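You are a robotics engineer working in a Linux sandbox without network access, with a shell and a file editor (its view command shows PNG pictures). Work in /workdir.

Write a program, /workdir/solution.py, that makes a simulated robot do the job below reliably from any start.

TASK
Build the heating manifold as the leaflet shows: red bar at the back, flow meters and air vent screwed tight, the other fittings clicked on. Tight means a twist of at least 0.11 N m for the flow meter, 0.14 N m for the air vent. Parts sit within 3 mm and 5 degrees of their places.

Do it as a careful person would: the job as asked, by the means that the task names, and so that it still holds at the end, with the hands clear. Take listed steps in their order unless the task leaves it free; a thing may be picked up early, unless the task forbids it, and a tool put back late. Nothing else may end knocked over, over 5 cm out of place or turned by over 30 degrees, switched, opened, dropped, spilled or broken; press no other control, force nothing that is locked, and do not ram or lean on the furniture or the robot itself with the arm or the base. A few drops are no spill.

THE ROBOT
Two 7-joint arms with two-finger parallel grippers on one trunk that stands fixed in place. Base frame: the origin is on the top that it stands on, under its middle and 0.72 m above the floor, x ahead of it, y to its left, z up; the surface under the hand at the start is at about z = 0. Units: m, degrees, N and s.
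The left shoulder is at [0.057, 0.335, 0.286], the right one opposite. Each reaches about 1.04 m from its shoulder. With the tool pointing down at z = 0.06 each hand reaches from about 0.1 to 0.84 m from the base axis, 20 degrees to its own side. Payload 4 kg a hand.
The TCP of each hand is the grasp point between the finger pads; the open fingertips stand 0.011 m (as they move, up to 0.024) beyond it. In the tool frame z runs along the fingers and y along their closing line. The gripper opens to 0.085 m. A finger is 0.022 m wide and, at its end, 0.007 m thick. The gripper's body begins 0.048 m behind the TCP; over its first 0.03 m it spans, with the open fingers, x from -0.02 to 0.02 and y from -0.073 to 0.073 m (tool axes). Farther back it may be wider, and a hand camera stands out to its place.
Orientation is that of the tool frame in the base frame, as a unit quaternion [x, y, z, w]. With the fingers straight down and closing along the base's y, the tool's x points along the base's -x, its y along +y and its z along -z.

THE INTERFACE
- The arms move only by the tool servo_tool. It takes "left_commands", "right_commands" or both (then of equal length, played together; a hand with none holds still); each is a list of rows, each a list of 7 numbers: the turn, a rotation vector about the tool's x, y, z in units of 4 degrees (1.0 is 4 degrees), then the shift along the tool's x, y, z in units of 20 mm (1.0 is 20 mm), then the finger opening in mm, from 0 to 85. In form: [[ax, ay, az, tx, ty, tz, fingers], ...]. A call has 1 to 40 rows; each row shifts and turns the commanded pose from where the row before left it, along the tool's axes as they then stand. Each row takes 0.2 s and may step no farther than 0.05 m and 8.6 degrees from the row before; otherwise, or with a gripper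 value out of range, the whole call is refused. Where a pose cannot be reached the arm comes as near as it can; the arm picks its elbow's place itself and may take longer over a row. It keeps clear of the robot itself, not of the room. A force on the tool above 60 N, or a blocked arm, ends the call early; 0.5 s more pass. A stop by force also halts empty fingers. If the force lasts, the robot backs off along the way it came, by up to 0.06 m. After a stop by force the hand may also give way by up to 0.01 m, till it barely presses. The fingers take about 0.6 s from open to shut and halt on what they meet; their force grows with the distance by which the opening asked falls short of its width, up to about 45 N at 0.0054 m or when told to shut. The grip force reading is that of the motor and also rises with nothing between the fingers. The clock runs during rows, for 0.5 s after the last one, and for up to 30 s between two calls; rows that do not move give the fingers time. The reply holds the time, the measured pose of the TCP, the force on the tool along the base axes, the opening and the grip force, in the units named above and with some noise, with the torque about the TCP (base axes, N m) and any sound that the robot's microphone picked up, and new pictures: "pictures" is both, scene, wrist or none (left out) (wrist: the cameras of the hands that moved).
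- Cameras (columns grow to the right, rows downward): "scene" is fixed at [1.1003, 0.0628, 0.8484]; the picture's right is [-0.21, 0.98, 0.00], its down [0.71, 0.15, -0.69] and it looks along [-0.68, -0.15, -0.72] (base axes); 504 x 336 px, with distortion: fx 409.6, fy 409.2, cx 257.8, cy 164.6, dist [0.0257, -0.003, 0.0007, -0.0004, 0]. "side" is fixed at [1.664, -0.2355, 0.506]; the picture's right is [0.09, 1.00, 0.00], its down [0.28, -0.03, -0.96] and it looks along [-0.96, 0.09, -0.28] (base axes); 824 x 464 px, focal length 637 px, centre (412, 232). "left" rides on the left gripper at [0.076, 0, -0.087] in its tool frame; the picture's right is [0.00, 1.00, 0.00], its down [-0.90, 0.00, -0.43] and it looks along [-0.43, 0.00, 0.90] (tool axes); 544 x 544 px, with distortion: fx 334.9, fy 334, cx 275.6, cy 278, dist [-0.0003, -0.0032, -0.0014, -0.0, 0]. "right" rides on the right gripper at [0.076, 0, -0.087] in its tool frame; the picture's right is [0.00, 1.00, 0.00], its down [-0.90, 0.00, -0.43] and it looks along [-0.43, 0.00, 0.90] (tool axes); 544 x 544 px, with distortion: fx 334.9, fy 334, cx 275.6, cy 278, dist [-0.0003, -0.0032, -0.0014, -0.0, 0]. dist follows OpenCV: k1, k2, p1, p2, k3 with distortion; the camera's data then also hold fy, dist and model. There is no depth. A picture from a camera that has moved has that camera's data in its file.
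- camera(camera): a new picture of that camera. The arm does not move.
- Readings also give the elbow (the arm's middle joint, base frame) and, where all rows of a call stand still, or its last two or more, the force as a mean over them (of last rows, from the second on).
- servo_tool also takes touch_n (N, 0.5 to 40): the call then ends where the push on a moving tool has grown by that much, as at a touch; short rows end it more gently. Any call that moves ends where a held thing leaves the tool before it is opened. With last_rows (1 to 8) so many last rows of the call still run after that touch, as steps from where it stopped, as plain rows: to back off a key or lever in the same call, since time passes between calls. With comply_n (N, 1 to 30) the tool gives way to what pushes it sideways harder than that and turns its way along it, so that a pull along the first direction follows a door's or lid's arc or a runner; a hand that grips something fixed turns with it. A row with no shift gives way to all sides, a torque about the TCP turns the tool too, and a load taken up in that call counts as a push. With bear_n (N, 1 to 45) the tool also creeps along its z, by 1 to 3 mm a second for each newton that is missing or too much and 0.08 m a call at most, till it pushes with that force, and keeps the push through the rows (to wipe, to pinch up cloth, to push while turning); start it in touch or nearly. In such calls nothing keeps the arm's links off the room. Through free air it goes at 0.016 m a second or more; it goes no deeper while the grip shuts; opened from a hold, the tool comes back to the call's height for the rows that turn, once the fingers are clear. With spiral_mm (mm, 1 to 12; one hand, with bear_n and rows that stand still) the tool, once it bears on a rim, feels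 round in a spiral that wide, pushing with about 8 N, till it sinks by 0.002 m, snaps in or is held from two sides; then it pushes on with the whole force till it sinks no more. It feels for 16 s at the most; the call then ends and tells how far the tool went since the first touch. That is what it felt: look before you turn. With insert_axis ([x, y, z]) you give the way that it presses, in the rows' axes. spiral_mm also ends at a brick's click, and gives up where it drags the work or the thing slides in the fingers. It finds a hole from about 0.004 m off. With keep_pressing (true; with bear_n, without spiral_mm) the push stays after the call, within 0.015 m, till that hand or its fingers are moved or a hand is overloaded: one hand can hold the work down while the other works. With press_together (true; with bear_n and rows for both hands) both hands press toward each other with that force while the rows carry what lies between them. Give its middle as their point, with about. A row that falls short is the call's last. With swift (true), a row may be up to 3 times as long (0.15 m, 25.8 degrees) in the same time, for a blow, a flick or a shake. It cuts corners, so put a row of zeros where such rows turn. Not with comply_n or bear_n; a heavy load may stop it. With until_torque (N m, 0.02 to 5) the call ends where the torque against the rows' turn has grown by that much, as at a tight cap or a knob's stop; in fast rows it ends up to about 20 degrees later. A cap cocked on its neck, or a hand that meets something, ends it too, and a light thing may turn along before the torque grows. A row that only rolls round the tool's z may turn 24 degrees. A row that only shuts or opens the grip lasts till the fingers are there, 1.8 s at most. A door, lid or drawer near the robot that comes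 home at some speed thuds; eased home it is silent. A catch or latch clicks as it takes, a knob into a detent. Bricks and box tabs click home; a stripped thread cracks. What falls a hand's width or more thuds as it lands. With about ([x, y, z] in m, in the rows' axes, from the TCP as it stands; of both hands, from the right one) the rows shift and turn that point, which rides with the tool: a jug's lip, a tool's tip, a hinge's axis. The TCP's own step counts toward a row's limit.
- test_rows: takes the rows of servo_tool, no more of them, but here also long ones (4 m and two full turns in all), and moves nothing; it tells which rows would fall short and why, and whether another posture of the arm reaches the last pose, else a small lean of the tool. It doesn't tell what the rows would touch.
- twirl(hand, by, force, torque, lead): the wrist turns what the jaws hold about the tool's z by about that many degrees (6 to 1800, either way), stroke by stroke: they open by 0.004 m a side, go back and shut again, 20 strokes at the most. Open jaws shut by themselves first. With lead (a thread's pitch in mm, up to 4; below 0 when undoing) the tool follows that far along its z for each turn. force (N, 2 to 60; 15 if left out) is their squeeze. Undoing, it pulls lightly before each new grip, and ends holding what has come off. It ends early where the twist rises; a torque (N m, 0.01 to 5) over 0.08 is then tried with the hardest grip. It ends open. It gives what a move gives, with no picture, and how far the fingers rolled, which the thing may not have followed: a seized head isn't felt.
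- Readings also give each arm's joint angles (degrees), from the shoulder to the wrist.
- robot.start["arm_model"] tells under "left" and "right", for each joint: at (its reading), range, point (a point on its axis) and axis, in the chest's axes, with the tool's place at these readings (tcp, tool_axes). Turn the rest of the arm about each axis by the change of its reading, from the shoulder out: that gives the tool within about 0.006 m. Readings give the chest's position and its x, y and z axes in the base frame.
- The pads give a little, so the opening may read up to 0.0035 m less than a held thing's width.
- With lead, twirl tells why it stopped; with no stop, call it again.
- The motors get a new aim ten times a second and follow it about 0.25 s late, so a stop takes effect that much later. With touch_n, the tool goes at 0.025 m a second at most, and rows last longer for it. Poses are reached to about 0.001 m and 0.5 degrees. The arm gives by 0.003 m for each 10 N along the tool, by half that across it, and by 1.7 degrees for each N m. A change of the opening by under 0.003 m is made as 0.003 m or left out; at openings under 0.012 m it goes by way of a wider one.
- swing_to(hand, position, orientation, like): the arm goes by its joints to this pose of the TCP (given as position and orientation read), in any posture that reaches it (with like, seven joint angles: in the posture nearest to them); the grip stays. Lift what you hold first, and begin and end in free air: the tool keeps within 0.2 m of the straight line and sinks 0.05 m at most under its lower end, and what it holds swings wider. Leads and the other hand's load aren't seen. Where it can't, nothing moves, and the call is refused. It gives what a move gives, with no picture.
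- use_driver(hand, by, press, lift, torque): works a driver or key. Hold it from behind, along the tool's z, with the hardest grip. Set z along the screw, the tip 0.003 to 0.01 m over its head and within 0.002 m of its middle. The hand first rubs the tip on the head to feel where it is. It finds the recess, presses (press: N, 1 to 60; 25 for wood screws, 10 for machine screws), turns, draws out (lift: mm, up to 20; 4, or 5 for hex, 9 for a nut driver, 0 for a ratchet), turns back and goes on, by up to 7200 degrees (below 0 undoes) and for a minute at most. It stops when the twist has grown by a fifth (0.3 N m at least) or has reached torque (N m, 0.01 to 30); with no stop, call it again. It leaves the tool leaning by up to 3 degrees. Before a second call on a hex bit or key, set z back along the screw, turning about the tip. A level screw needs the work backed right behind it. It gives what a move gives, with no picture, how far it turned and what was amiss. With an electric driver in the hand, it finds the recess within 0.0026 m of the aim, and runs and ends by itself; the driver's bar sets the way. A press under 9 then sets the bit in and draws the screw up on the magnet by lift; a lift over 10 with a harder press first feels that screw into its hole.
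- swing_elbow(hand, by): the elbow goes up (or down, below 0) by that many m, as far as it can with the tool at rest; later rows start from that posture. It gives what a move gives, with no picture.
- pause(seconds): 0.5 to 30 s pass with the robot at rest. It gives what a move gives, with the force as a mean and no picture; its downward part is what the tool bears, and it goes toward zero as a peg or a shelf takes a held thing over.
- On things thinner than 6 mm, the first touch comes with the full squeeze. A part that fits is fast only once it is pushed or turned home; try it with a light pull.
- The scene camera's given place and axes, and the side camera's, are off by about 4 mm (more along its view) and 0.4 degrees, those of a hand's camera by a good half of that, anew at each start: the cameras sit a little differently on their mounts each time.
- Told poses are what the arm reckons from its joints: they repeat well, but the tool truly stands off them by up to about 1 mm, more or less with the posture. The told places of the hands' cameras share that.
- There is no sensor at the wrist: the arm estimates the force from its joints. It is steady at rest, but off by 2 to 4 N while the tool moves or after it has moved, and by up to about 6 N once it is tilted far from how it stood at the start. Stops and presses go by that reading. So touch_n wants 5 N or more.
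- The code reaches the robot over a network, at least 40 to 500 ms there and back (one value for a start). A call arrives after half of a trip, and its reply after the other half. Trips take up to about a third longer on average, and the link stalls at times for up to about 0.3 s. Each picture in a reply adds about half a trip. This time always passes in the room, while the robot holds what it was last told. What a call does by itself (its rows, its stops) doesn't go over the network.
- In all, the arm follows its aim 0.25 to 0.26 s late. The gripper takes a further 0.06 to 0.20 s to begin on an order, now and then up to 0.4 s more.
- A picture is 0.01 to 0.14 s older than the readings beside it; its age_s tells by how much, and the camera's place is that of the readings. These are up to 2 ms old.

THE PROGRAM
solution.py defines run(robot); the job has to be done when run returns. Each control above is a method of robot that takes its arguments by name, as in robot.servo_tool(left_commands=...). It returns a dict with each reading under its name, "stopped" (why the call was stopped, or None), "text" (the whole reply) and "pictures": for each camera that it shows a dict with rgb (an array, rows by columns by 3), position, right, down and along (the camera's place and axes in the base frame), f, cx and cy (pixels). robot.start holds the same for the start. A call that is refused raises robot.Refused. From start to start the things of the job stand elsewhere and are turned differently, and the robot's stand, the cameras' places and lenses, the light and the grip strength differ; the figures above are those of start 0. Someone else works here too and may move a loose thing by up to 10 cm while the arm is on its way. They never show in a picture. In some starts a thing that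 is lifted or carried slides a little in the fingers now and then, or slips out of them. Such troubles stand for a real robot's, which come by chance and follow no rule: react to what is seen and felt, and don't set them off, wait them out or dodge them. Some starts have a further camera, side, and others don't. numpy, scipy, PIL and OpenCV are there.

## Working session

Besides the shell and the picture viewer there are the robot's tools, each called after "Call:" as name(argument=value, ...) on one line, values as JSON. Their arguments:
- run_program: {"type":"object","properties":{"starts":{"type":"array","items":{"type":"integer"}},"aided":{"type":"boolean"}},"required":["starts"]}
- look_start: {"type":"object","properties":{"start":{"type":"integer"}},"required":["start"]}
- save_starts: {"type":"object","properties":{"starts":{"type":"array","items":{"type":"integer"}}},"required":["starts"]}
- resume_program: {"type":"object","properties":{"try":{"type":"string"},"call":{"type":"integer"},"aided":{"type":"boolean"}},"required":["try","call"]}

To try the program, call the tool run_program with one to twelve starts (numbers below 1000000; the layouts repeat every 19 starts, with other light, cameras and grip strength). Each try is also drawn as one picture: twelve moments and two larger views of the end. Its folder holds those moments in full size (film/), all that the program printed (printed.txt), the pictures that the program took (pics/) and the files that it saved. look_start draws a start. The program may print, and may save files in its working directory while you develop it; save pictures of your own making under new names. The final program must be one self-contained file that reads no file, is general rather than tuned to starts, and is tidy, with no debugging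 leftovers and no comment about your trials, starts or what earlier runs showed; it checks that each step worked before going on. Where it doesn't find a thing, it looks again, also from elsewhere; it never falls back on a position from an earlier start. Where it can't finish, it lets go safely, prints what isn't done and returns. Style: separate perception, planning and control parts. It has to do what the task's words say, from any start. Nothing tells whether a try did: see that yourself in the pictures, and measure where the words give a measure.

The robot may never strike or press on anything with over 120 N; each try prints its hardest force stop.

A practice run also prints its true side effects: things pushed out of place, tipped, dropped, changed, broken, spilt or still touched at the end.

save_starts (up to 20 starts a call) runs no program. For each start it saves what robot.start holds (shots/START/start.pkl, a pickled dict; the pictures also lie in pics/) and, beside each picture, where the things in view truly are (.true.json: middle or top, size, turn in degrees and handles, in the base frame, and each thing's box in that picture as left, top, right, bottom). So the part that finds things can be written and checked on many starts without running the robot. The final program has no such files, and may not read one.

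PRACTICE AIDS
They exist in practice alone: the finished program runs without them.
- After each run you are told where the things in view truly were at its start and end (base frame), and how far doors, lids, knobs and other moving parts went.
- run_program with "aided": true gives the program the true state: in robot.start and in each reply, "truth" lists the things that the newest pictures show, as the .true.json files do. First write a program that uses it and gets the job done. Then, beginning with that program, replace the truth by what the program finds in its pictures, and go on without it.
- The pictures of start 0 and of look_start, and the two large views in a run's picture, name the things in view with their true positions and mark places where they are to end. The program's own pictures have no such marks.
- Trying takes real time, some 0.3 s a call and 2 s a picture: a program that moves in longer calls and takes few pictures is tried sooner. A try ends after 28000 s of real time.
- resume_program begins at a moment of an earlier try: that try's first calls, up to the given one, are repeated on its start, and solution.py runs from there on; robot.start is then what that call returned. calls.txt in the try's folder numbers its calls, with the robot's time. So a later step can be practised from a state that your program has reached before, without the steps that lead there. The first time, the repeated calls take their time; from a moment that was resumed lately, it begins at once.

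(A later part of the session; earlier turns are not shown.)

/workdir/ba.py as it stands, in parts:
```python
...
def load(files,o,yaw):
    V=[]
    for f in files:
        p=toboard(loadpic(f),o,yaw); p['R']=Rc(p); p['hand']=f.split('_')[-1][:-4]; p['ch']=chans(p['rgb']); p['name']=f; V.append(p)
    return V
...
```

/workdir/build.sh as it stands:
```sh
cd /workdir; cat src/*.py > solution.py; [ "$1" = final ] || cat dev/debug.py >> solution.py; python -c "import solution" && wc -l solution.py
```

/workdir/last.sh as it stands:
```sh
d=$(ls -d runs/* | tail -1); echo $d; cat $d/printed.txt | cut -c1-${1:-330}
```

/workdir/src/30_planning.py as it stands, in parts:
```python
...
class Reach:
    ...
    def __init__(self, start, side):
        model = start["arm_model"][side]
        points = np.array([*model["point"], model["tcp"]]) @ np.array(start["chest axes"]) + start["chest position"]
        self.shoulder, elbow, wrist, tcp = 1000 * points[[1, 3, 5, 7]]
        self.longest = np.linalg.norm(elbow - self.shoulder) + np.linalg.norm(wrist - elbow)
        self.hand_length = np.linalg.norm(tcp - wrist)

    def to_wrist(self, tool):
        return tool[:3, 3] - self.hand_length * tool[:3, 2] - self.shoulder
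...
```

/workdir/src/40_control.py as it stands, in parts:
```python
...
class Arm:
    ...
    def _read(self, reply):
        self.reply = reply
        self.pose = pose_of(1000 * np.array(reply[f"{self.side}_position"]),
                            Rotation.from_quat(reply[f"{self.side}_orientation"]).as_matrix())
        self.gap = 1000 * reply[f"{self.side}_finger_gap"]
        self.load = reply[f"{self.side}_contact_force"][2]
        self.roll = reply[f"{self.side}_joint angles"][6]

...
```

```bash
cd /workdir && cat src/50_job.py dev/debug.py
```

```text
# ======================================================================================
# The job
# ======================================================================================

class Job:
    ATTEMPTS = 6

    def __init__(self, robot):
        self.robot = robot
        self.arms = [Arm(robot, side) for side in ("left", "right")]
        self.frame = None       # the plate's frame as first seen, brought down to the table
        self.parts = []
        self.held = None        # the part in the working hand, and the grasp on it
        self.grasp = None

    # ---- what is known -------------------------------------------------------------

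    def host(self, seat):
        return next(part for part in self.parts if part.kind is seat.host)

    def target(self, seat):
        return self.host(seat).pose @ shift(*seat.place)

    def loose(self, kind):
        return [part for part in self.parts if part.kind is kind and not part.seat]

    def open_seats(self):
        return [seat for seat in SEATS if all(part.seat is not seat for part in self.parts)]

    def neighbours(self, part):
        return [other.body for other in self.parts if other is not part and distance(other.pose, part.pose) < 330]

    def terrain(self, without=None, floor=BOARD_TOP + METER.shape.height + 2, margin=16):
        return Terrain(self.frame, [part for part in self.parts if part is not without], floor, margin)

    # ---- getting about -------------------------------------------------------------

    def fly(self, arm, goal):
        """Goes to a pose by way of the free air above everything."""
        start, end = (shift(z=max(0.0, HIGH - pose[2, 3])) @ pose for pose in (arm.aim, goal))
        air = Terrain(np.eye(4), [], 0.0, 0)
        arm.follow([*route(start, end, arm.spin(start, end), hand_points(85), air), goal])

    def travel(self, arm, goal):
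        """Goes to a place above the goal, no higher than the things on the way call for."""
        points = hand_points(arm.gap if self.held else arm.opening)
        if self.held:
            points = np.r_[points, apply(inverse(self.grasp), self.held.kind.shape.corners)]
        poses = route(arm.aim, goal, arm.spin(arm.aim, goal), points, self.terrain(self.held))
        arm.follow(poses[:1], step=15)
        arm.follow(poses[1:])

    def pointing_down(self, arm, position, roll):
        """The pose at this position with the tool down and the last joint at this angle."""
        pose = shift(*position) @ DOWN
        return shift(*position) @ turn(z=arm.roll_at(pose) - roll) @ DOWN

    def over_board(self, arm, x, y, z):
        """The pose nearest to this place of the board, closing across the bars."""
        poses = [arm.reach.nearest(self.frame @ shift(x, y, z) @ turn(z=yaw) @ DOWN) for yaw in (0, 180)]
        return min(poses, key=lambda pose: abs(arm.roll_at(pose)))

    def doorway(self, arm):
        """Where an arm comes down over the board and goes up from it."""
        def awkwardness(x):
            return abs(np.linalg.norm((apply(self.frame, (x, -90, 0)) - arm.reach.shoulder)[:2]) - 470)
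        return self.over_board(arm, min(range(-350, 300, 25), key=awkwardness), -90, 260)

    def park(self, arm):
        if arm.parked:
            return
        if arm.mount is not None:
            self.travel(arm, self.doorway(arm))
        shoulder = arm.reach.shoulder
        position = shoulder[0] + 320, shoulder[1] + 270 * np.sign(shoulder[1]), HIGH
        self.fly(arm, self.pointing_down(arm, position, np.clip(arm.roll, -90, 90)))
        arm.parked = True

    def use(self, arm):
        """Makes this the working arm, with the other out of the way."""
        for other in self.arms:
            if other is not arm:
                self.park(other)
        if arm.parked:
            self.fly(arm, self.doorway(arm))
            arm.parked = False
        if arm.mount is None:
            self.calibrate(arm)

    # ---- looking -------------------------------------------------------------------

    def overviews(self):
        """Views of the whole table: from the fixed cameras, then from the hands."""
        for camera in ("scene", "side"):
            if camera in self.robot.start["pictures"]:
                yield View(self.robot.camera(camera=camera)["pictures"][camera])
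        for arm in self.arms:
            for x, y in product((550, 330), (300, 100, -100)):
                pose = self.pointing_down(arm, (x, y * np.sign(arm.reach.shoulder[1]), HIGH), 0)
                arm.parked = False
                self.fly(arm, arm.reach.nearest(pose))
                yield arm.look()
            self.park(arm)

    def find_plate(self):
        for arm in self.arms:
            self.park(arm)
        for view in self.overviews():
            for pose in detect(PLATE, [view], Area(np.eye(4), (0, 1000), (-750, 750)), BOARD_TOP):
                self.parts.append(Part(PLATE, pose))
                self.frame = shift(*pose[:2, 3]) @ turn(z=bearing(pose[:, 0]))
                return
        raise Mishap("the plate is nowhere to be seen")

    def calibrate(self, arm):
        plate = self.parts[0]
        spot = min((apply(self.frame, (x, -50, 240)) for x in range(-130, 120, 20)),
                   key=lambda spot: arm.reach.strain(shift(*spot) @ DOWN))
        views = []
        for drop, rolls in ((0, (-120, -40, 40, 120)), (100, (120, 40, -40, -120))):
            for roll in rolls:
                self.travel(arm, self.pointing_down(arm, spot - (0, 0, drop), roll))
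                views.append(arm.look())
        arm.mount, plate.pose = calibrate(PLATE, plate.pose, views)
        if arm.mount is None:
            raise Mishap(f"the {arm.side} camera could not be checked against the plate")

    def views_from(self, places, height=260):
        """Pictures from above these places of the board, each by the arm that gets there best."""
        def taker(place):
            pose = self.frame @ shift(*place, height) @ DOWN
            return min(self.arms, key=lambda arm: arm.reach.strain(pose) + 12 * arm.parked)
        views = []
        for arm, place in sorted(((taker(place), place) for place in places), key=lambda job: (job[0].parked, job[0].side)):
            self.use(arm)
            arm.set_fingers(85)
            self.travel(arm, self.over_board(arm, *place, height))
            views.append(arm.look())
        return views

    def survey(self, kinds, places):
        """Looks the board over and replaces what is known of the loose parts of these kinds."""
        views = self.views_from(places)
        for kind in kinds:
            self.parts = [part for part in self.parts if part.kind is not kind or part.seat]
            wanted = sum(seat.kind is kind for seat in self.open_seats())
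            others = [part.body for part in self.parts]
            poses = detect(kind, views, Area(self.frame, BOARD_X, BOARD_Y), BOARD_TOP + kind.raised, others)
            self.parts += [Part(kind, pose) for pose in poses[:wanted]]

    def look_again(self, part, views, reach=12):
        pose = locate(part.kind, part.pose, views, self.neighbours(part), reach)
        if pose is None:
            raise Mishap(f"the {part.kind.name} is not where it was")
        part.pose = pose

    def check_grasp(self, arm, view):
        """Makes sure that the part is still in the hand, and notes where it has slid to."""
        part = self.held
        if abs(arm.gap - part.kind.width) > 3.5:
            raise Mishap(f"the {part.kind.name} is not in the fingers")
        part.pose = arm.pose @ inverse(self.grasp)
        pose = locate_held(part.kind, part.pose, view, arm.pose)
        if pose is None:
            return
        foot, tilt = np.linalg.norm((pose - part.pose)[:3, 3]), angle_between(pose[:3, 2], part.pose[:3, 2])
        if foot > 2.0 or tilt > 2.5:
            part.pose, self.grasp = pose, inverse(pose) @ arm.pose

    # ---- the steps of fitting one part ---------------------------------------------

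    def choose(self, seat):
        kind = seat.kind
        targets = [self.target(other) for other in self.open_seats() if other.kind is kind]
        for part in rank_parts(self.loose(kind), targets, self.arms):
            terrain = self.terrain(part, floor=BOARD_TOP, margin=2)
            for plan in plans(part, seat, self.host(seat).pose, self.arms, terrain):
                return plan
        raise Mishap(f"no {kind.name} can be reached")

    def pick(self, plan):
        arm, part = plan.arm, plan.part
        arm.set_fingers(part.kind.width + FINGER_ROOM)
        self.travel(arm, part.pose @ plan.grasp)
        self.look_again(part, [arm.look()])
        goal = part.pose @ plan.grasp
        depth = arm.aim[2, 3] - goal[2, 3]
        arm.follow([shift(z=depth) @ goal])
        if arm.lower(depth):
            raise Mishap(f"the fingers met something beside the {part.kind.name}")
        self.look_again(part, [arm.look()], reach=4)
        error = (part.pose @ plan.grasp - arm.pose)[:2, 3]
        if np.linalg.norm(error) > 0.5:
            arm.nudge(*error)
        arm.set_fingers(0)
        if abs(arm.gap - part.kind.width) > 3.5:
            raise Mishap(f"the fingers missed the {part.kind.name}")
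        self.look_again(part, [arm.look()], reach=2)
        self.held, self.grasp = part, inverse(part.pose) @ arm.pose

    def carry(self, plan, seat):
        """Brings the held part to just above its seat."""
        arm, host, kind = plan.arm, self.host(seat), seat.kind
        goal = host.pose @ plan.place @ self.grasp
        aside = -40 * unit(goal[:3, 0] * (1, 1, 0)) * (host.kind is not PLATE)
        self.travel(arm, shift(*aside) @ goal)
        view = arm.look()
        self.check_grasp(arm, view)
        if host.kind is not PLATE:
            self.look_again(host, [view], reach=3)
        self.travel(arm, host.pose @ plan.place @ self.grasp)
        for _ in range(4):
            grasp = self.grasp
            goal = shift(z=kind.entry + 5) @ host.pose @ plan.place @ grasp
            arm.follow([shift(z=max(0.0, arm.aim[2, 3] - goal[2, 3])) @ goal])
            if arm.lower(arm.aim[2, 3] - goal[2, 3]):
                raise Mishap(f"the {kind.name} met something above its seat")
            self.check_grasp(arm, arm.look())
            if self.grasp is grasp:
                break
        arm.nudge(*(goal - arm.pose)[:2, 3], -2)

    def height_over_seat(self, arm, seat):
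        return (arm.pose @ inverse(self.grasp))[2, 3] - self.target(seat)[2, 3]

    def set_down(self, arm, seat):
        arm.lower(seat.kind.entry + 8, step=2, touch=9)
        if self.height_over_seat(arm, seat) > 2.5:
            arm.feel_in(20)
        if self.height_over_seat(arm, seat) > 2.5:
            raise Mishap(f"the {seat.kind.name} did not go down into its saddles")

    def click_on(self, arm, seat):
        arm.lower(seat.kind.entry + 8, step=2)
        lowest = arm.pose[2, 3] - self.height_over_seat(arm, seat) - 4
        if arm.press(46, lowest):
            return
        raise Mishap(f"the {seat.kind.name} did not click")

    def screw_in(self, arm, seat):
        kind = seat.kind
        arm.lower(kind.entry + 4, step=2, touch=6)
        if self.height_over_seat(arm, seat) > THREAD_TRAVEL + 3:
            arm.feel_in(10)
        if self.height_over_seat(arm, seat) > THREAD_TRAVEL + 3:
            raise Mishap(f"the {kind.name} did not enter its socket")
        turned = 0.0
        for _ in range(4):
            rolled, tight = arm.twirl(1500, kind.torque)
            turned += rolled
            if tight:
                return
        raise Mishap(f"the {kind.name} did not come tight")

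    def let_go(self, arm):
        arm.ease()
        if self.held:
            arm.set_fingers(self.held.kind.width + 12)
        self.held = None

    def fit(self, seat):
        plan = self.choose(seat)
        arm, part, host = plan.arm, plan.part, self.host(seat)
        self.use(arm)
        if host.kind is PLATE:
            self.look_again(host, self.views_from([(x, 0) for x in (-111, 111)], height=150), reach=4)
            self.use(arm)
        self.pick(plan)
        self.carry(plan, seat)
        {"rest": self.set_down, "click": self.click_on, "screw": self.screw_in}[seat.kind.fastening](arm, seat)
        part.pose = host.pose @ plan.place
        self.let_go(arm)
        self.travel(arm, shift(z=30) @ host.pose @ plan.place @ plan.grasp)
        if seat.kind.fastening == "screw":
            arm.raise_elbow()
        self.look_again(part, [arm.look()], reach=4)
        if distance(part.pose, host.pose @ plan.place) > 2.8:
            raise Mishap(f"the {seat.kind.name} does not sit in its place")
        part.seat = seat

    def build(self):
        self.find_plate()
        self.survey(dict.fromkeys(seat.kind for seat in SEATS), [(x, -75) for x in (-340, -130, 80, 290)])
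        for seat in SEATS:
            self.fit(seat)
        for arm in self.arms:
            self.park(arm)


def run(robot):
    job = Job(robot)
    job.build()


# ---------------- dev instrumentation ----------------
import time as _time, traceback as _tb, pickle as _pickle
np.set_printoptions(precision=1, suppress=True, linewidth=200)
_J = [None]
def _b(p):
    j = _J[0]
    q = p if j is None or j.frame is None else inverse(j.frame) @ p
    return q
def _f(p):
    q = _b(p); s = 1 if q[2, 2] > 0 else -1
    return f"({q[0,3]:.1f},{q[1,3]:.1f},{q[2,3]:.1f}|{wrap(bearing(q[:,1])-90):.1f}|{np.degrees(q[0,2])*s:.1f},{np.degrees(q[1,2])*s:.1f})"
def _now():
    j = _J[0]
    return max(a.reply['time'] for a in j.arms) if j else 0
def _truth(kind, pose):
    j = _J[0]; rep = max((a.reply for a in j.arms), key=lambda r: r['time'])
    t = rep.get('truth')
    if not t: return ''
    t = [x for x in t if x['name'] == kind.name]
    if not t: return ''
    c = apply(pose, (-32.2, 0, 20) if 'bar' in kind.name and kind is not CLAMP else (0, 0, kind.shape.height / 2))
    x = min(t, key=lambda x: np.linalg.norm(1000 * np.array(x['centre']) - c))
    return f" err{(c - 1000*np.array(x['centre'])) @ j.frame[:3,:3]} tilt {x['tilt']}"
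_servo0 = Arm._servo
def _extra(rep):
    return ' | '.join(x for x in rep['text'].split('\n') if x and not x.startswith(('left_', 'right_', 'time', 'chest', 'left joints', 'right joints', 'pictures'))).replace("the commanded pose now lies on the row's line, as far along as the tool got", '').replace('the force on the tool changed by as much as was asked', 'TOUCH')
def _show(a, tag):
    l = a.reply; R = np.eye(3) if _J[0].frame is None else _J[0].frame[:3, :3]
    print(f"    {a.side[0]} t{l['time']:.0f} {tag} {_f(a.pose)} F{np.array(l[a.side+'_contact_force'])@R} g{a.gap:.1f} q{np.round(l[a.side+'_joint angles']).astype(int)} {_extra(l)}")
def _servo(self, rows, **kw):
    r = _servo0(self, rows, **kw); _show(self, f"{len(rows)}r " + ','.join(kw)); return r
Arm._servo = _servo
_tw0 = Arm.twirl
def _tw(self, *a, **k):
    r = _tw0(self, *a, **k); _show(self, f'twirl {r}'); return r
Arm.twirl = _tw
_align0 = align
_lastfit = [None]
def align(*a, **k):
    f = _align0(*a, **k); _lastfit[0] = f; return f
_loc0 = locate
def locate(kind, pose, views, *a, **k):
    p = _loc0(kind, pose, views, *a, **k); f = _lastfit[0]
    print(f"  LOC {kind.name} {_f(f.pose)} d{(_b(f.pose)-_b(pose))[:3,3]} s{f.support:.2f}{_truth(kind, f.pose)}"); return p
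_lh0 = locate_held
def locate_held(kind, pose, view, tool, *a, **k):
    p = _lh0(kind, pose, view, tool, *a, **k)
    print(f"  HELD {kind.name} " + ('NONE' if p is None else f"{_f(p)} d{(p-pose)[:3,3]@tool[:3,:3]} rot{rotation_between(pose,p)@(pose[:3,:3].T@tool[:3,:3])}{_truth(kind, p)}") + f" s{_lastfit[0].support:.2f}"); return p
_det0 = detect
def detect(kind, *a, **k):
    t = _time.process_time(); r = _det0(kind, *a, **k); print(f"  DET {kind.name} {_time.process_time()-t:.1f}s", *[_f(p) for p in r]); return r
_cal0 = calibrate
def calibrate(*a, **k):
    r = _cal0(*a, **k); m = _lastfit[0].mount; print('  CAL', np.round(m[:3, 3], 2).tolist(), np.round(rotation_between(np.eye(4), m), 2).tolist(), _f(r[1]), f"s{_lastfit[0].support:.2f}"); return r
_fit0 = Job.fit
def _fit(self, seat):
    print(f"== {seat} t{_now():.0f} real {_time.time()-_T0:.0f}"); return _fit0(self, seat)
Job.fit = _fit
_ch0 = Job.choose
def _ch(self, *a):
    p = _ch0(self, *a); print(f"  PLAN {p.arm.side} part{_f(p.part.pose)} tool{_f(p.part.pose @ p.grasp)} place yaw {bearing(p.place[:,0]):.0f} cost {p.cost:.0f}"); return p
Job.choose = _ch
_mi0 = Mishap.__init__
def _mi(self, *a):
    print('!! MISHAP', *a, f't{_now():.0f}'); _mi0(self, *a)
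Mishap.__init__ = _mi
_ji0 = Job.__init__
def _ji(self, robot):
    _ji0(self, robot); _J[0] = self
Job.__init__ = _ji
_run0 = run
_T0 = _time.time()
def run(robot):
    try: _run0(robot)
    except Exception: print(_tb.format_exc())
    print(f"END t{_now():.0f} real {_time.time()-_T0:.0f} open {[str(s) for s in _J[0].open_seats()]}")
```

```bash
cd /workdir && sh build.sh
```

```text
1160 solution.py
```

Call:
run_program(starts=[4], aided=true)

```text
start 4: the program ran to its end; ended at 113 s after 52 calls; force stops 0; side effects: none; picture: runs/015_start4/film.png
truly, at the start (base frame, m): flow bar middle [0.573, 0.14, 0.056], turned 90.0 degrees; return bar middle [0.645, 0.14, 0.056], turned 90.0 degrees; bar clamp middle [0.56, -0.1, 0.031], turned 90.0 degrees; bar clamp middle [0.56, -0.148, 0.031], turned 90.0 degrees; bar clamp middle [0.56, -0.196, 0.031], turned 90.0 degrees; bar clamp middle [0.56, -0.244, 0.031], turned 90.0 degrees; flow meter middle [0.405, 0.39, 0.052], turned 90.0 degrees; valve actuator middle [0.403, -0.095, 0.044], turned 90.0 degrees; flow meter middle [0.405, 0.452, 0.052], turned 90.0 degrees; valve actuator middle [0.403, -0.17, 0.044], turned 90.0 degrees; flow meter middle [0.405, 0.514, 0.052], turned 90.0 degrees; valve actuator middle [0.478, -0.095, 0.044], turned 90.0 degrees; flow meter middle [0.473, 0.39, 0.052], turned 90.0 degrees; valve actuator middle [0.478, -0.17, 0.044], turned 90.0 degrees; dial thermometer middle [0.57, 0.395, 0.033], turned 90.0 degrees; red valve handle middle [0.64, -0.115, 0.028], turned 90.0 degrees
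truly, at the end (base frame, m): flow bar middle [0.573, 0.14, 0.056], turned 90.0 degrees; return bar middle [0.645, 0.14, 0.056], turned 90.0 degrees; bar clamp middle [0.56, -0.1, 0.031], turned 90.0 degrees; bar clamp middle [0.56, -0.148, 0.031], turned 90.0 degrees; bar clamp middle [0.56, -0.196, 0.031], turned 90.0 degrees; bar clamp middle [0.56, -0.244, 0.031], turned 90.0 degrees; flow meter middle [0.405, 0.39, 0.052], turned 90.0 degrees; valve actuator middle [0.403, -0.095, 0.044], turned 90.0 degrees; flow meter middle [0.405, 0.452, 0.052], turned 90.0 degrees; valve actuator middle [0.403, -0.17, 0.044], turned 90.0 degrees; flow meter middle [0.405, 0.514, 0.052], turned 90.0 degrees; valve actuator middle [0.478, -0.095, 0.044], turned 90.0 degrees; flow meter middle [0.473, 0.39, 0.052], turned 90.0 degrees; valve actuator middle [0.478, -0.17, 0.044], turned 90.0 degrees; dial thermometer middle [0.57, 0.395, 0.033], turned 90.0 degrees; red valve handle middle [0.64, -0.115, 0.028], turned 90.0 degrees
 hand out of reach, approached as far as the arm can: row 25 (row 25: joint 6, 7 at its end (1 is at the shoulder); short by 0.006 m and 5.0 degrees)
    r t113 4r  (-152.0,-53.7,243.1|-12.0|-0.3,0.4) F[-0.3 -0.4  0.9] g85.1 q[  14   75 -114   64   86  117  176] right hand out of reach, approached as far as the arm can: row 1 (row 1: joint 6, 7 at its end (1 is at the shoulder); short by 0.007 m and 6.0 degrees)
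!! MISHAP the right arm fell short of its aim t113
Traceback (most recent call last):
  File "solution.py", line 1158, in run
    try: _run0(robot)
         ~~~~~^^^^^^^
  File "solution.py", line 1082, in run
    job.build()
    ~~~~~~~~~^^
  File "solution.py", line 1073, in build
    self.survey(dict.fromkeys(seat.kind for seat in SEATS), [(x, -75) for x in (-340, -130, 80, 290)])
    ~~~~~~~~~~~^^^^^^^^^^^^^^^^^^^^^^^^^^^^^^^^^^^^^^^^^^^^^^^^^^^^^^^^^^^^^^^^^^^^^^^^^^^^^^^^^^^^^^^
  File "solution.py", line 933, in survey
    views = self.views_from(places)
  File "solution.py", line 925, in views_from
    self.use(arm)
    ~~~~~~~~^^^^^
  File "solution.py", line 878, in use
    self.calibrate(arm)
    ~~~~~~~~~~~~~~^^^^^
  File "solution.py", line 912, in calibrate
    self.travel(arm, self.pointing_down(arm, spot - (0, 0, drop), roll))
    ~~~~~~~~~~~^^^^^^^^^^^^^^^^^^^^^^^^^^^^^^^^^^^^^^^^^^^^^^^^^^^^^^^^^
  File "solution.py", line 841, in travel
    arm.follow(poses[1:])
    ~~~~~~~~~~^^^^^^^^^^^
  File "solution.py", line 725, in follow
    raise Mishap(f"the {self.side} arm fell short of its aim")
<run_path>.Mishap: the right arm fell short of its aim

END t113 real 104 open ['flow bar at x = 0 mm on the plate', 'return bar at x = 0 mm on the plate', 'bar clamp at x = 111 mm on the flow bar', 'bar clamp at x = 111 mm on the return bar', 'bar clamp at x = -111 mm on the flow bar', 'bar clamp at x = -111 mm on the return bar', 'flow meter at x = -75 mm on the flow bar', 'flow meter at x = -25 mm on the flow bar', 'flow meter at x = 25 mm on the flow bar', 'flow meter at x = 75 mm on the flow bar', 'air vent at x = 145 mm on the flow bar', 'valve actuator at x = -75 mm on the return bar', 'valve actuator at x = -25 mm on the return bar', 'valve actuator at x = 25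 mm on the return bar', 'valve actuator at x = 75 mm on the return bar', 'dial thermometer at x = -150 mm on the flow bar', 'dial thermometer at x = -150 mm on the return bar', 'red valve handle at x = -192 mm on the flow bar', 'blue valve handle at x = -192 mm on the return bar']
```

```bash
cd /workdir && sh last.sh 260 | head -70
```

```text
runs/015_start4
    l t4 15r  (382.4,604.4,384.6|-29.8|0.1,0.2) F[ 1.2 -0.1 -0.4] g85.1 q[ -3  20  56  76 -16  93 -93] 
    r t11 35r  (384.9,-604.1,385.2|-46.8|0.0,0.1) F[ 0.5  1.  -0.6] g85.1 q[-35  15   8  74  -2  91 175] 
  DET plate 0.1s (440.3,179.4,18.4|89.8|0.0,-0.0)
    l t16 20r  (200.0,-90.0,259.9|-179.8|0.0,-0.2) F[ 0.5 -0.2 -0.1] g85.1 q[ 18  27  37  85 -17  74 -69] 
    l t18 2r  (200.1,-89.8,260.1|-179.8|0.0,-0.2) F[ 0.5  0.2 -0.2] g85.1 q[ 18  27  37  85 -16  74 -69] 
    l t22 18r  (-130.5,-49.3,240.9|-168.1|-0.2,-0.0) F[ 1.  -0.5 -0.7] g85.1 q[  54   33   36   78  -19   75 -119] 
    l t23 1r pictures (-130.2,-49.4,241.3|-168.1|-0.1,-0.1) F[ 1.1 -0.6 -0.7] g85.1 q[  54   33   36   78  -19   75 -119] 
    l t24 2r  (-130.2,-49.4,241.2|-168.1|-0.1,-0.1) F[ 1.2 -0.4 -0.6] g85.1 q[  54   33   36   78  -19   75 -119] 
    l t27 13r  (-129.9,-49.5,239.5|112.9|-0.1,-0.0) F[ 0.5 -0.1 -0.2] g85.1 q[ 43  31  16  78  -8  72 -49] 
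    l t28 1r pictures (-130.0,-50.0,239.7|113.0|-0.1,-0.0) F[ 0.7 -0.4 -0.2] g85.1 q[ 42  31  16  78  -8  72 -49] 
    l t29 2r  (-130.0,-50.0,239.8|113.0|-0.1,-0.0) F[ 0.6 -0.4 -0.2] g85.1 q[ 42  31  16  78  -8  72 -49] 
    l t33 14r  (-129.9,-50.3,239.7|24.1|-0.3,0.0) F[-0.5 -1.2 -0.8] g85.1 q[31 31 -4 77  2 72 31] 
    l t34 1r pictures (-130.0,-50.2,239.7|24.2|-0.3,0.0) F[-0.6 -1.3 -0.9] g85.1 q[31 31 -4 77  2 72 31] 
    l t35 2r  (-130.0,-50.2,239.8|24.2|-0.3,0.0) F[-0.5 -1.2 -0.9] g85.1 q[31 31 -4 77  2 72 31] 
    l t38 14r  (-129.9,-49.5,239.5|-64.9|0.1,0.1) F[-0.7 -0.7 -0.5] g85.1 q[ 18  33 -26  77  15  73 110] 
    l t39 1r pictures (-130.0,-49.5,239.7|-64.9|0.1,0.1) F[-0.6 -0.8 -0.5] g85.1 q[ 18  33 -26  77  15  73 110] 
    l t40 2r  (-130.0,-49.5,239.7|-64.9|0.1,0.1) F[-0.8 -0.8 -0.5] g85.1 q[ 18  33 -26  77  15  73 110] 
    l t42 4r  (-130.5,-50.1,189.1|-74.7|-0.1,-0.1) F[-0.5  0.2  0.7] g85.1 q[ 18  36 -26  82  17  66 118] 
    l t43 1r pictures (-130.6,-50.1,189.2|-74.7|-0.1,-0.1) F[-0.5  0.2  0.8] g85.1 q[ 18  36 -26  82  17  66 118] 
    l t44 2r  (-130.6,-50.0,189.2|-74.7|-0.1,-0.1) F[-0.5  0.3  0.6] g85.1 q[ 18  36 -26  82  17  66 118] 
    l t47 13r  (-129.8,-49.8,143.6|3.7|-0.0,-0.0) F[-0.2 -0.5 -1.3] g85.1 q[29 37 -7 86  5 57 50] 
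    l t48 1r pictures (-129.8,-49.9,143.8|3.7|0.2,0.0) F[-0.1 -0.4 -1.3] g85.1 q[29 37 -7 86  5 57 50] 
    l t49 2r  (-129.8,-49.9,143.7|3.7|0.2,0.0) F[-0.1 -0.3 -1.2] g85.1 q[29 37 -7 86  5 57 50] 
    l t53 14r  (-130.4,-50.2,140.5|93.3|0.2,0.0) F[ 0.7 -1.   0.9] g85.1 q[ 43  37  17  87 -12  57 -26] 
    l t53 1r pictures (-130.1,-50.2,140.2|93.3|0.1,0.0) F[ 0.5 -0.6  0.8] g85.1 q[ 43  37  17  87 -12  57 -26] 
    l t55 2r  (-130.1,-50.2,140.3|93.3|0.2,0.0) F[ 0.8 -0.6  0.7] g85.1 q[ 43  37  17  87 -12  57 -26] 
    l t58 15r  (-130.1,-49.6,139.6|-172.6|-0.0,0.2) F[-0.6 -0.2 -0.7] g85.1 q[  58   41   42   88  -30   62 -106] 
    l t59 1r pictures (-130.2,-49.8,139.8|-172.7|-0.0,0.2) F[-0.4 -0.4 -0.6] g85.1 q[  58   41   42   88  -30   62 -106] 
  CAL [0.55, -1.48, 2.22] [0.11, -0.02, 0.15] (-5.6,-4.9,18.4|-0.2|-0.0,-0.0) s0.85
    l t60 1r  (-130.1,-49.8,139.8|-172.7|-0.0,0.2) F[-0.5 -0.4 -0.7] g85.1 q[  58   41   42   88  -30   62 -106] 
    l t62 2r  (-130.0,-49.7,144.2|-172.7|-0.0,0.3) F[ 0.4 -0.4 -1.5] g85.1 q[  58   41   42   88  -29   62 -106] 
    l t68 28r  (-129.9,-75.1,258.4|0.1|0.2,0.0) F[1.5 0.2 1.4] g85.1 q[30 33 -2 70  1 77 58] 
    l t69 2r  (-130.0,-74.9,260.4|0.2|0.2,0.0) F[ 1.8 -0.1  1. ] g85.1 q[30 33 -2 70  1 77 58] 
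    l t70 1r pictures (-130.0,-74.9,260.3|0.2|0.2,0.0) F[ 1.8 -0.2  1. ] g85.1 q[30 33 -2 70  1 77 58] 
    l t71 1r  (-130.0,-74.9,260.3|0.2|0.2,0.0) F[ 1.9 -0.1  0.9] g85.1 q[30 33 -2 70  1 77 58] 
    l t72 2r  (-130.0,-74.9,260.3|0.2|0.2,0.0) F[ 1.8 -0.2  0.9] g85.1 q[30 33 -2 70  1 77 58] 
    l t75 12r  (79.9,-74.8,260.9|0.0|-0.2,-0.2) F[-0.3 -0.6  0.6] g85.1 q[ 8 23 -1 86  0 71 81] 
    l t76 1r pictures (79.9,-74.8,260.9|0.0|-0.3,-0.2) F[-0.6 -0.6  0.8] g85.1 q[ 8 23 -1 86  0 71 81] 
    l t77 1r  (79.9,-74.8,260.9|0.0|-0.3,-0.2) F[-0.5 -0.6  0.8] g85.1 q[ 8 23 -1 86  0 71 81] 
    l t78 2r  (79.9,-74.8,260.9|0.0|-0.3,-0.2) F[-0.4 -0.6  0.8] g85.1 q[ 8 23 -1 86  0 71 81] 
    l t84 27r  (290.9,-76.2,261.3|-180.0|-0.1,-0.1) F[-1.4 -0.2 -1.3] g85.1 q[ 10  29  44  84 -20  76 -55] 
    l t85 2r  (289.2,-74.8,260.1|179.8|-0.1,-0.1) F[-1.  -0.5 -1.1] g85.1 q[ 10  29  44  84 -20  75 -55] 
    l t86 1r pictures (289.3,-74.9,260.1|179.8|-0.1,-0.1) F[-1.  -0.4 -1. ] g85.1 q[ 10  29  44  84 -20  75 -55] 
    l t87 2r  (289.3,-74.9,260.1|179.8|-0.1,-0.1) F[-1.2 -0.4 -1.1] g85.1 q[ 10  29  44  84 -20  75 -55] 
    l t89 6r  (199.4,-89.2,260.4|179.8|-0.2,-0.1) F[ 0.7 -1.  -0.1] g85.1 q[ 21  28  42  85 -19  75 -66] 
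    l t94 20r  (424.8,58.7,384.9|-145.5|-0.1,0.2) F[-0.3 -1.3  0.6] g85.1 q[ -3  19  56  76 -16  93 -68] 
    r t97 40r  (-685.6,21.5,384.8|-65.7|0.1,0.2) F[-1.1  0.1 -0.7] g85.1 q[ -67   53 -116   78   54  118  175] right hand out of reach, approached as far as the arm can: row 12 (row 12: joint 6, 7 at its end (1 is at the shoulder); short by 0.006 m and 5.0 deg
    r t98 12r  (-684.5,21.9,384.3|-65.3|0.2,0.2) F[ 0.3 -0.6  0.8] g85.1 q[ -67   53 -116   78   54  117  176] right hand out of reach, approached as far as the arm can: row 1 (row 1: joint 6, 7 at its end (1 is at the shoulder); short by 0.01 m and 7.0 degree
    r t104 26r  (-350.2,-91.2,260.7|179.8|-0.0,-0.0) F[-1.2 -0.4  0.7] g85.1 q[-13  40 -60  77  34  82  44] 
    r t105 2r  (-350.5,-91.2,261.1|179.8|-0.0,-0.0) F[-1.3 -0.5  0.8] g85.1 q[-13  40 -60  77  34  82  44] 
    r t106 2r  (-350.6,-90.2,259.8|179.8|-0.0,-0.0) F[ 0.8 -0.9 -0.1] g85.1 q[-13  40 -60  78  34  82  44] 
    r t112 28r  (-152.0,-53.7,243.0|-12.5|-0.4,0.3) F[-0.1 -0.7  0.1] g85.1 q[  14   75 -114   64   86  117  175] right hand out of reach, approached as far as the arm can: row 25 (row 25: joint 6, 7 at its end (1 is at the shoulder); short by 0.006 m and 5.0 
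    r t113 4r  (-152.0,-53.7,243.1|-12.0|-0.3,0.4) F[-0.3 -0.4  0.9] g85.1 q[  14   75 -114   64   86  117  176] right hand out of reach, approached as far as the arm can: row 1 (row 1: joint 6, 7 at its end (1 is at the shoulder); short by 0.007 m and 6.0 deg
!! MISHAP the right arm fell short of its aim t113
Traceback (most recent call last):
  File "solution.py", line 1158, in run
    try: _run0(robot)
         ~~~~~^^^^^^^
  File "solution.py", line 1082, in run
    job.build()
    ~~~~~~~~~^^
  File "solution.py", line 1073, in build
    self.survey(dict.fromkeys(seat.kind for seat in SEATS), [(x, -75) for x in (-340, -130, 80, 290)])
    ~~~~~~~~~~~^^^^^^^^^^^^^^^^^^^^^^^^^^^^^^^^^^^^^^^^^^^^^^^^^^^^^^^^^^^^^^^^^^^^^^^^^^^^^^^^^^^^^^^
  File "solution.py", line 933, in survey
    views = self.views_from(places)
  File "solution.py", line 925, in views_from
    self.use(arm)
    ~~~~~~~~^^^^^
```

```bash
cd /workdir && cat dev/lib.py | sed -n 1,165p
```

```text
import numpy as np, cv2, pickle
from scipy.spatial.transform import Rotation as Rot
np.set_printoptions(precision=4, suppress=True, linewidth=160)

def down(yaw_deg):
    """tool straight down; yaw = direction of tool y (closing line)"""
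    a=np.radians(yaw_deg); y=np.array([np.cos(a),np.sin(a),0]); z=np.array([0,0,-1.])
    return np.c_[np.cross(y,z),y,z]

class Arm:
    def __init__(s,robot,hand):
        s.r=robot; s.h=hand; s.last=robot.start; s.sync(robot.start); s.gap=min(85,robot.start[hand+'_finger_gap']*1000)
    def meas(s,rep=None):
        rep=rep or s.last
        return np.array(rep[s.h+'_position']),Rot.from_quat(rep[s.h+'_orientation']).as_matrix()
    def sync(s,rep):
        s.last=rep; s.p,s.R=s.meas(rep)
    def rows(s,p,R,step=0.04,turn=8.0,gap=None,p0=None,R0=None):
        p0=s.p if p0 is None else p0; R0=s.R if R0 is None else R0
        gap=s.gap if gap is None else gap
        rv=Rot.from_matrix(R0.T@R).as_rotvec()
        n=max(1,int(np.ceil(np.linalg.norm(p-p0)/step)),int(np.ceil(np.degrees(np.linalg.norm(rv))/turn)))
        out=[];Rk=R0
        for k in range(n):
            out.append([*map(float,np.degrees(rv)/n/4),*map(float,Rk.T@(p-p0)/n/0.02),float(gap)])
            Rk=Rk@Rot.from_rotvec(rv/n).as_matrix()
        return out
    def call(s,rows,**kw):
        rep=s.r.servo_tool(**{s.h+'_commands':rows},**kw); s.gap=rows[-1][6]
        s.sync(rep); return rep
    def move(s,p,R=None,step=0.04,turn=8.0,gap=None,still=0,**kw):
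        p=np.array(p,float); R=s.R if R is None else R
        rows=s.rows(p,R,step,turn,gap)
        rows+= [[0]*6+[rows[-1][6]]]*still
        while len(rows)>40:
            s.call(rows[:40]); rows=s.rows(p,R,step,turn,gap)
        rep=s.call(rows,**kw)
        s.err=(s.p-p,np.degrees(Rot.from_matrix(s.R@R.T).as_rotvec()))
        return rep
    def grip(s,gap,**kw): return s.call([[0]*6+[gap]],**kw)
    def swing(s,p,R,like=None):
        kw={} if like is None else {'like':list(map(float,like))}
        rep=s.r.swing_to(hand=s.h,position=list(map(float,p)),orientation=list(map(float,Rot.from_matrix(R).as_quat())),**kw)
        s.sync(rep); return rep
    def show(s,tag=''):
        l=s.last;h=s.h
        print(tag,'t',l['time'],'p',s.p,'F',l[h+'_contact_force'],'T',l[h+'_torque'],'gap',l[h+'_finger_gap'],l[h+'_grasp_force'],'q',l[h+'_joint angles'],'stop',l['stopped'])

class Kin:
    def __init__(s,start,hand):
        m=start['arm_model'][hand]
        C=np.array(start['chest axes']).T; c=np.array(start['chest position'])
        s.at=np.radians(m['at']); s.lim=np.radians(m['range'])
        s.pt=np.array(m['point'])@C.T+c; s.ax=np.array(m['axis'])@C.T; s.ax/=np.linalg.norm(s.ax,axis=1,keepdims=True)
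        s.tcp=C@np.array(m['tcp'])+c; s.tR=Rot.from_matrix(C@np.array(m['tool_axes']).T).as_matrix()
    def fk(s,q):
        R=np.eye(3);t=np.zeros(3);P=[];A=[]
        for i in range(7):
            P.append(R@s.pt[i]+t);A.append(R@s.ax[i])
            Ri=cv2.Rodrigues(s.ax[i]*(q[i]-s.at[i]))[0]
            t=t+R@(s.pt[i]-Ri@s.pt[i]);R=R@Ri
        return R@s.tcp+t,R@s.tR,np.array(P),np.array(A)
    def ik(s,p,R,q0,it=60):
        q=np.array(q0,float)
        for _ in range(it):
            pp,RR,P,A=s.fk(q)
            e=np.r_[p-pp,0.3*cv2.Rodrigues(R@RR.T)[0].ravel()]
            if np.linalg.norm(e)<1e-4: return q,True
            J=np.r_[np.cross(A,pp-P).T,0.3*A.T]
            dq=J.T@np.linalg.solve(J@J.T+1e-4*np.eye(6),e)
            q=np.clip(q+dq*min(1,0.3/np.abs(dq).max()),s.lim[:,0],s.lim[:,1])
        return q,False
def campose(c,look,up=np.array([0,0,1.])):
    look=look/np.linalg.norm(look); right=np.cross(look,up); right/=np.linalg.norm(right); dn=np.cross(look,right)
    Ct=np.array([[0,1,0],[-0.9032,0,-0.4293],[-0.4293,0,0.9032]])
    R=np.c_[right,dn,look]@Ct
    R=Rot.from_matrix(R).as_matrix()
    return c-R@np.array([0.076,0,-0.087]),R

class Board:
    def __init__(s,truth):
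        fb=[t for t in truth if t['name']=='flow bar'][0]
        s.yaw=fb['yaw']; s.R=Rot.from_euler('z',s.yaw,degrees=True).as_matrix(); s.o=np.array([*fb['centre'][:2],0.])+s.R@np.array([0.0322,0.128,0])
    def w(s,x,y,z): return s.o+s.R@np.array([x,y,z])/1000
    def b(s,p): return s.R.T@(np.array(p)-s.o)*1000
def truth_of(rep):
    t=rep['truth']
    return t['things'] if isinstance(t,dict) else t

class Hand:
    """tracks the commanded pose; board frame mm"""
    def __init__(s,robot,hand,B):
        s.r=robot; s.h=hand; s.B=B; s.take(robot.start); s.cp,s.cR=s.p,s.R; s.gap=min(85,robot.start[hand+'_finger_gap']*1000)
    def take(s,rep):
        s.last=rep; s.p=np.array(rep[s.h+'_position']); s.R=Rot.from_quat(rep[s.h+'_orientation']).as_matrix()
    def resync(s): s.cp,s.cR=s.p,s.R
    def rows(s,p,R,step,turn,gap):
        rv=Rot.from_matrix(s.cR.T@R).as_rotvec()
        n=max(1,int(np.ceil(np.linalg.norm(p-s.cp)/step)),int(np.ceil(np.degrees(np.linalg.norm(rv))/turn)))
        out=[];Rk=s.cR
        for k in range(n):
            out.append([*map(float,np.degrees(rv)/n/4),*map(float,Rk.T@(p-s.cp)/n/0.02),float(gap)])
            Rk=Rk@Rot.from_rotvec(rv/n).as_matrix()
        return out
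    def call(s,rows,**kw):
        rep=s.r.servo_tool(**{s.h+'_commands':rows},**kw); s.gap=rows[-1][6]; s.take(rep)
        if rep['stopped'] or 'bear_n' in kw: s.resync()
        return rep
    def go(s,x,y,z,yaw=None,step=40,turn=8,gap=None,still=0,tag=None,**kw):
        p=s.B.w(x,y,z); R=s.cR if yaw is None else (down(s.B.yaw+yaw) if np.isscalar(yaw) else yaw)
        gap=s.gap if gap is None else gap
        rows=s.rows(p,R,step/1000,turn,gap)+[[0]*6+[gap]]*still
        s.cp,s.cR=p,R
        while len(rows)>40: s.call(rows[:40]); rows=rows[40:]
        rep=s.call(rows,**kw)
        if 'out of reach' in rep['text']: print(rep['text'][-400:]); raise SystemExit
        s.show(tag or 'go %g %g %g'%(x,y,z)); return rep
    def grip(s,gap,**kw):
        rep=s.call([[0]*6+[gap]],**kw); s.show('grip %g'%gap); return rep
    def bear(s,n,rows=1,**kw):
        rep=s.call([[0]*6+[s.gap]]*rows,bear_n=n,**kw); s.show('bear %g'%n); return rep
    def twirl(s,**kw):
        rep=s.r.twirl(hand=s.h,**kw); s.take(rep); s.resync(); s.gap=rep[s.h+'_finger_gap']*1000; s.show('twirl %s'%kw); return rep
    def show(s,tag=''):
        l=s.last;h=s.h
        Rb=s.B.R.T@s.R; yaw=np.degrees(np.arctan2(Rb[1,1],Rb[0,1]))
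        extra=[x for x in l['text'].split('\n') if not x.startswith(('left_','right_','time','chest','left joints','right joints','pictures'))]
        print(f"{tag:22s} t{l['time']:.0f}",np.round(s.B.b(s.p),1),'yaw %.1f'%yaw,'lean',np.round(np.degrees(Rb[:2,2]),1),'F',np.round(s.B.R.T@l[h+'_contact_force'],1),'T',np.round(s.B.R.T@l[h+'_torque'],2),'gap %.1f'%(l[h+'_finger_gap']*1000),l[h+'_grasp_force'],'q7',l[h+'_joint angles'][6],' | '.join(extra).replace('the commanded pose now lies on the row\'s line, as far along as the tool got','').replace('the force on the tool changed by as much as was asked','TOUCH'))
    def truth(s,name):
        t=truth_of(s.r.camera(camera='scene'))
        t=[x for x in t if any(n in x['name'] for n in name.split(','))]
        for x in sorted(t,key=lambda x:np.linalg.norm(np.array(x['centre'][:2])-s.p[:2]))[:1]:
            print('    TRUE',x['name'],np.round(s.B.b(x['centre']),1),'yaw',round(x['yaw']-s.B.yaw,1),'tilt',x['tilt'],x['foot_top_z'])
def board4():
    return Board([dict(name='flow bar',centre=[0.573,0.14,0],yaw=90.)])

def lift(a,z,**kw):
    b=a.B.b(a.p); a.resync(); a.go(b[0],b[1],z+15,step=20,still=1,**kw); a.resync()
def unit(v): return v/np.linalg.norm(v)
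def twist(a,b,axis): return np.degrees(np.arctan2(np.cross(a,b)@axis,a@b))
def wrap(a): return (a+180)%360-180
class Geo:
    def __init__(s,start,hand):
        k=Kin(start,hand); s.k=k
        s.S,E,W=k.pt[1],k.pt[3],k.pt[5]
        s.l1,s.l2,s.l3=np.linalg.norm(E-s.S),np.linalg.norm(W-E),np.linalg.norm(k.tcp-W)
        at=np.degrees(k.at)
        links=[np.array([0,0,1.]),unit(E-s.S),unit(W-E),k.tR[:,2]]
        s.tsign=np.sign([k.ax[2*i]@links[i] for i in range(4)])
        s.off=0; s.off=at[::2]-s.angles(E,W,k.tR,np.sign(at[1]),np.sign(at[5]))[::2]
    def angles(s,E,W,R,s2=1,s6=1):
        links=[np.array([0,0,1.]),unit(E-s.S),unit(W-E),R[:,2]]
        sg=[s2,1,s6]
        hinges=[np.array([0,1.,0])]+[sg[i]*unit(np.cross(links[i],links[i+1])) for i in range(3)]+[R[:,1]]
        q=np.zeros(7)
        q[1::2]=[sg[i]*np.degrees(np.arccos(links[i]@links[i+1])) for i in range(3)]
        q[::2]=wrap(s.tsign*[twist(hinges[i],hinges[i+1],links[i]) for i in range(4)]+s.off)
        return q
    def elbow(s,W,swivel):
        d=np.linalg.norm(W-s.S); n=(W-s.S)/d; a=(s.l1**2-s.l2**2+d*d)/(2*d); r=np.sqrt(max(s.l1**2-a*a,1e-6))
        up=unit(np.array([0,0,1.])-n*n[2]); side=np.cross(n,up); w=np.radians(swivel)
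        return s.S+a*n+r*(np.cos(w)*up+np.sin(w)*side)
    def post(s,p,R,swivel):
        W=p-s.l3*R[:,2]; E=s.elbow(W,swivel)
        return min((s.angles(E,W,R,s2) for s2 in (1,-1)),key=lambda q:abs(q[2])),E
```

```bash
cd /workdir && python -c "
import pickle,numpy as np
for n in range(19):
    try: s=pickle.load(open(f'shots/{n}/start.pkl','rb'))
    except Exception as e: print(n,e); continue
    print(n,s['left_joint angles'],s['right_joint angles'],s['right_position'],s['right_orientation'])
print(s['arm_model']['right']['range'])
print(s['arm_model']['right']['axis'])
print(s['arm_model']['right']['point'])
"; cat runs/015_start4/calls.txt | head
```

```text
0 [-29.8, 23.4, -74.1, 86.3, 22.5, 87.2, 135.8] [-17.6, 19.7, -54.3, 91.7, 16.2, 77.0, 141.1] [0.4225, -0.1812, 0.3054] [0.001, 1.0, 0.001, 0.0]
1 [-20.4, 25.1, -50.1, 81.6, 19.1, 82.1, 150.4] [-35.3, 33.3, -72.2, 90.0, 32.0, 80.2, 140.3] [0.4742, -0.2661, 0.2818] [0.0, 1.0, 0.0, 0.001]
2 [-41.6, 20.8, -77.6, 96.8, 20.7, 79.3, 140.8] [-16.4, 31.4, -53.7, 82.0, 25.4, 79.2, 142.0] [0.504, -0.2034, 0.2819] [0.0, 1.0, 0.0, 0.0]
3 [16.5, 2.4, -14.9, 93.6, 0.6, 84.1, 148.5] [8.2, 21.2, -29.8, 84.4, 10.6, 77.1, 141.4] [0.4444, -0.1182, 0.3011] [0.0, 1.0, 0.0, 0.0]
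4 [29.7, 18.6, 60.4, 101.3, -17.1, 70.1, -144.6] [49.0, 22.3, 1.5, 68.9, -0.5, 88.9, 132.3] [0.3758, 0.0237, 0.3591] [0.001, 1.0, -0.001, 0.0]
5 [-40.6, 37.6, -100.0, 93.4, 37.0, 93.4, 120.6] [-24.2, 23.0, 24.4, 69.8, -9.3, 89.1, -133.0] [0.4285, -0.6291, 0.3566] [0.0, 1.0, 0.0, 0.0]
6 [16.0, 7.7, 31.7, 89.1, -4.0, 84.2, -164.0] [30.8, 29.7, -10.3, 80.1, 5.4, 70.7, 138.5] [0.4588, -0.0265, 0.2391] [0.0, 1.0, 0.0, 0.0]
7 [-34.6, 35.4, -80.6, 80.9, 34.8, 91.9, 137.7] [-23.7, 24.2, 24.0, 80.1, -9.8, 77.8, -132.1] [0.428, -0.6295, 0.2918] [0.0, 1.0, -0.001, 0.0]
8 [4.5, 28.5, 43.9, 82.8, -19.8, 76.7, -139.6] [45.4, 22.0, -0.6, 87.0, 0.2, 70.9, 134.0] [0.3761, -0.003, 0.2637] [0.0, 1.0, 0.0, 0.0]
9 [-3.4, 13.9, -31.3, 93.6, 7.4, 74.4, 150.9] [-30.7, 24.2, 13.2, 82.6, -5.7, 73.8, -135.7] [0.4275, -0.6296, 0.2715] [0.001, 1.0, 0.0, 0.001]
10 [-7.2, 12.4, -34.6, 89.7, 7.0, 79.9, 152.0] [-24.6, 23.2, 23.1, 74.6, -8.9, 84.0, -133.2] [0.4283, -0.6288, 0.3279] [0.001, 1.0, 0.0, -0.001]
11 [Errno 2] No such file or directory: 'shots/11/start.pkl'
12 [-36.0, 38.5, -81.0, 88.2, 38.1, 85.7, 134.1] [13.4, 20.9, -24.2, 80.0, 8.5, 80.9, 142.5] [0.4473, -0.107, 0.322] [0.0, 1.0, 0.0, 0.0]
13 [-9.5, 12.2, -33.7, 99.7, 7.2, 70.2, 154.0] [6.1, 19.2, -31.1, 79.4, 9.8, 84.1, 143.1] [0.4415, -0.1291, 0.3439] [0.0, 1.0, 0.0, 0.0]
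14 [-17.7, 25.0, 26.2, 80.2, -11.1, 77.3, -135.8] [47.4, 20.5, 1.1, 72.7, -0.5, 86.7, 133.8] [0.3757, 0.0076, 0.3533] [-0.001, 1.0, 0.002, 0.001]
15 [134.0, -45.3, 78.2, 89.0, 44.8, 99.0, 128.3] [-28.3, 23.1, 17.1, 77.5, -6.7, 80.3, -134.8] [0.427, -0.6296, 0.3087] [0.001, 1.0, 0.0, 0.0]
16 [-2.2, 16.7, 28.9, 85.3, -8.2, 80.1, -148.5] [44.2, 20.5, -2.3, 81.0, 0.8, 78.4, 133.5] [0.3765, -0.0026, 0.3081] [0.0, 1.0, 0.001, 0.0]
17 [-19.7, 31.0, -55.5, 84.8, 25.8, 77.7, 142.6] [-21.3, 23.7, 28.5, 76.8, -11.2, 82.2, -130.8] [0.4266, -0.6294, 0.3163] [0.0, 1.0, 0.0, 0.0]
18 [-13.6, 17.7, 26.7, 93.3, -8.3, 71.0, -138.1] [43.8, 21.2, -3.6, 81.1, 1.3, 77.7, 132.4] [0.3759, 0.0024, 0.3025] [0.001, 1.0, 0.001, 0.0]
[[-175.0, 175.0], [-126.0, 126.0], [-175.0, 175.0], [2.0, 145.0], [-175.0, 175.0], [-117.0, 117.0], [-175.0, 175.0]]
[[0.0, 0.0, 1.0], [-0.6925, 0.7214, 0.0], [-0.2606, -0.2501, -0.9325], [-0.7337, 0.6791, 0.0229], [-0.6605, -0.7206, 0.2111], [-0.7372, 0.6757, 0.0001], [-0.0007, -0.0009, 1.0]]
[[0.06, -0.33, -0.1283], [0.0637, -0.3339, 0.0], [0.123, -0.2859, 0.1962], [0.1731, -0.2289, 0.3925], [0.3061, -0.0744, 0.3487], [0.3759, 0.0021, 0.3263], [0.3759, 0.0023, 0.1589]]
1 3.7 s servo_tool
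2 11.3 s servo_tool
3 11.5 s camera
4 16.4 s servo_tool
5 17.5 s servo_tool
6 21.8 s servo_tool
7 22.6 s servo_tool
8 23.8 s servo_tool
9 27.1 s servo_tool
10 27.9 s servo_tool
```

```bash
cd /workdir && python - <<'E'
import re
p='src/30_planning.py'; s=open(p).read()
s=s.replace("""        self.hand_length = np.linalg.norm(tcp - wrist)
""","""        self.hand_length = np.linalg.norm(tcp - wrist)
        self.roll_sign = np.sign(np.dot(model["axis"][6], model["tool_axes"][2]))
""")
open(p,'w').write(s)
p='src/40_control.py'; s=open(p).read()
s=s.replace("""self.roll = reply[f"{self.side}_joint angles"][6]""","""self.roll = self.reach.roll_sign * reply[f"{self.side}_joint angles"][6]""")
open(p,'w').write(s)
import pickle
s=pickle.load(open('shots/4/start.pkl','rb'))
for h in ('left','right'): print(s['arm_model'][h]['axis'][6], s['arm_model'][h]['tool_axes'])
E
sh build.sh
```

```text
[-0.0007, 0.0004, -1.0] [[-1.0, 0.0032, 0.0007], [0.0032, 1.0, 0.0004], [-0.0007, 0.0004, -1.0]]
[-0.0001, 0.0011, 1.0] [[-1.0, 0.0014, -0.0001], [0.0014, 1.0, -0.0011], [0.0001, -0.0011, -1.0]]
1161 solution.py
```

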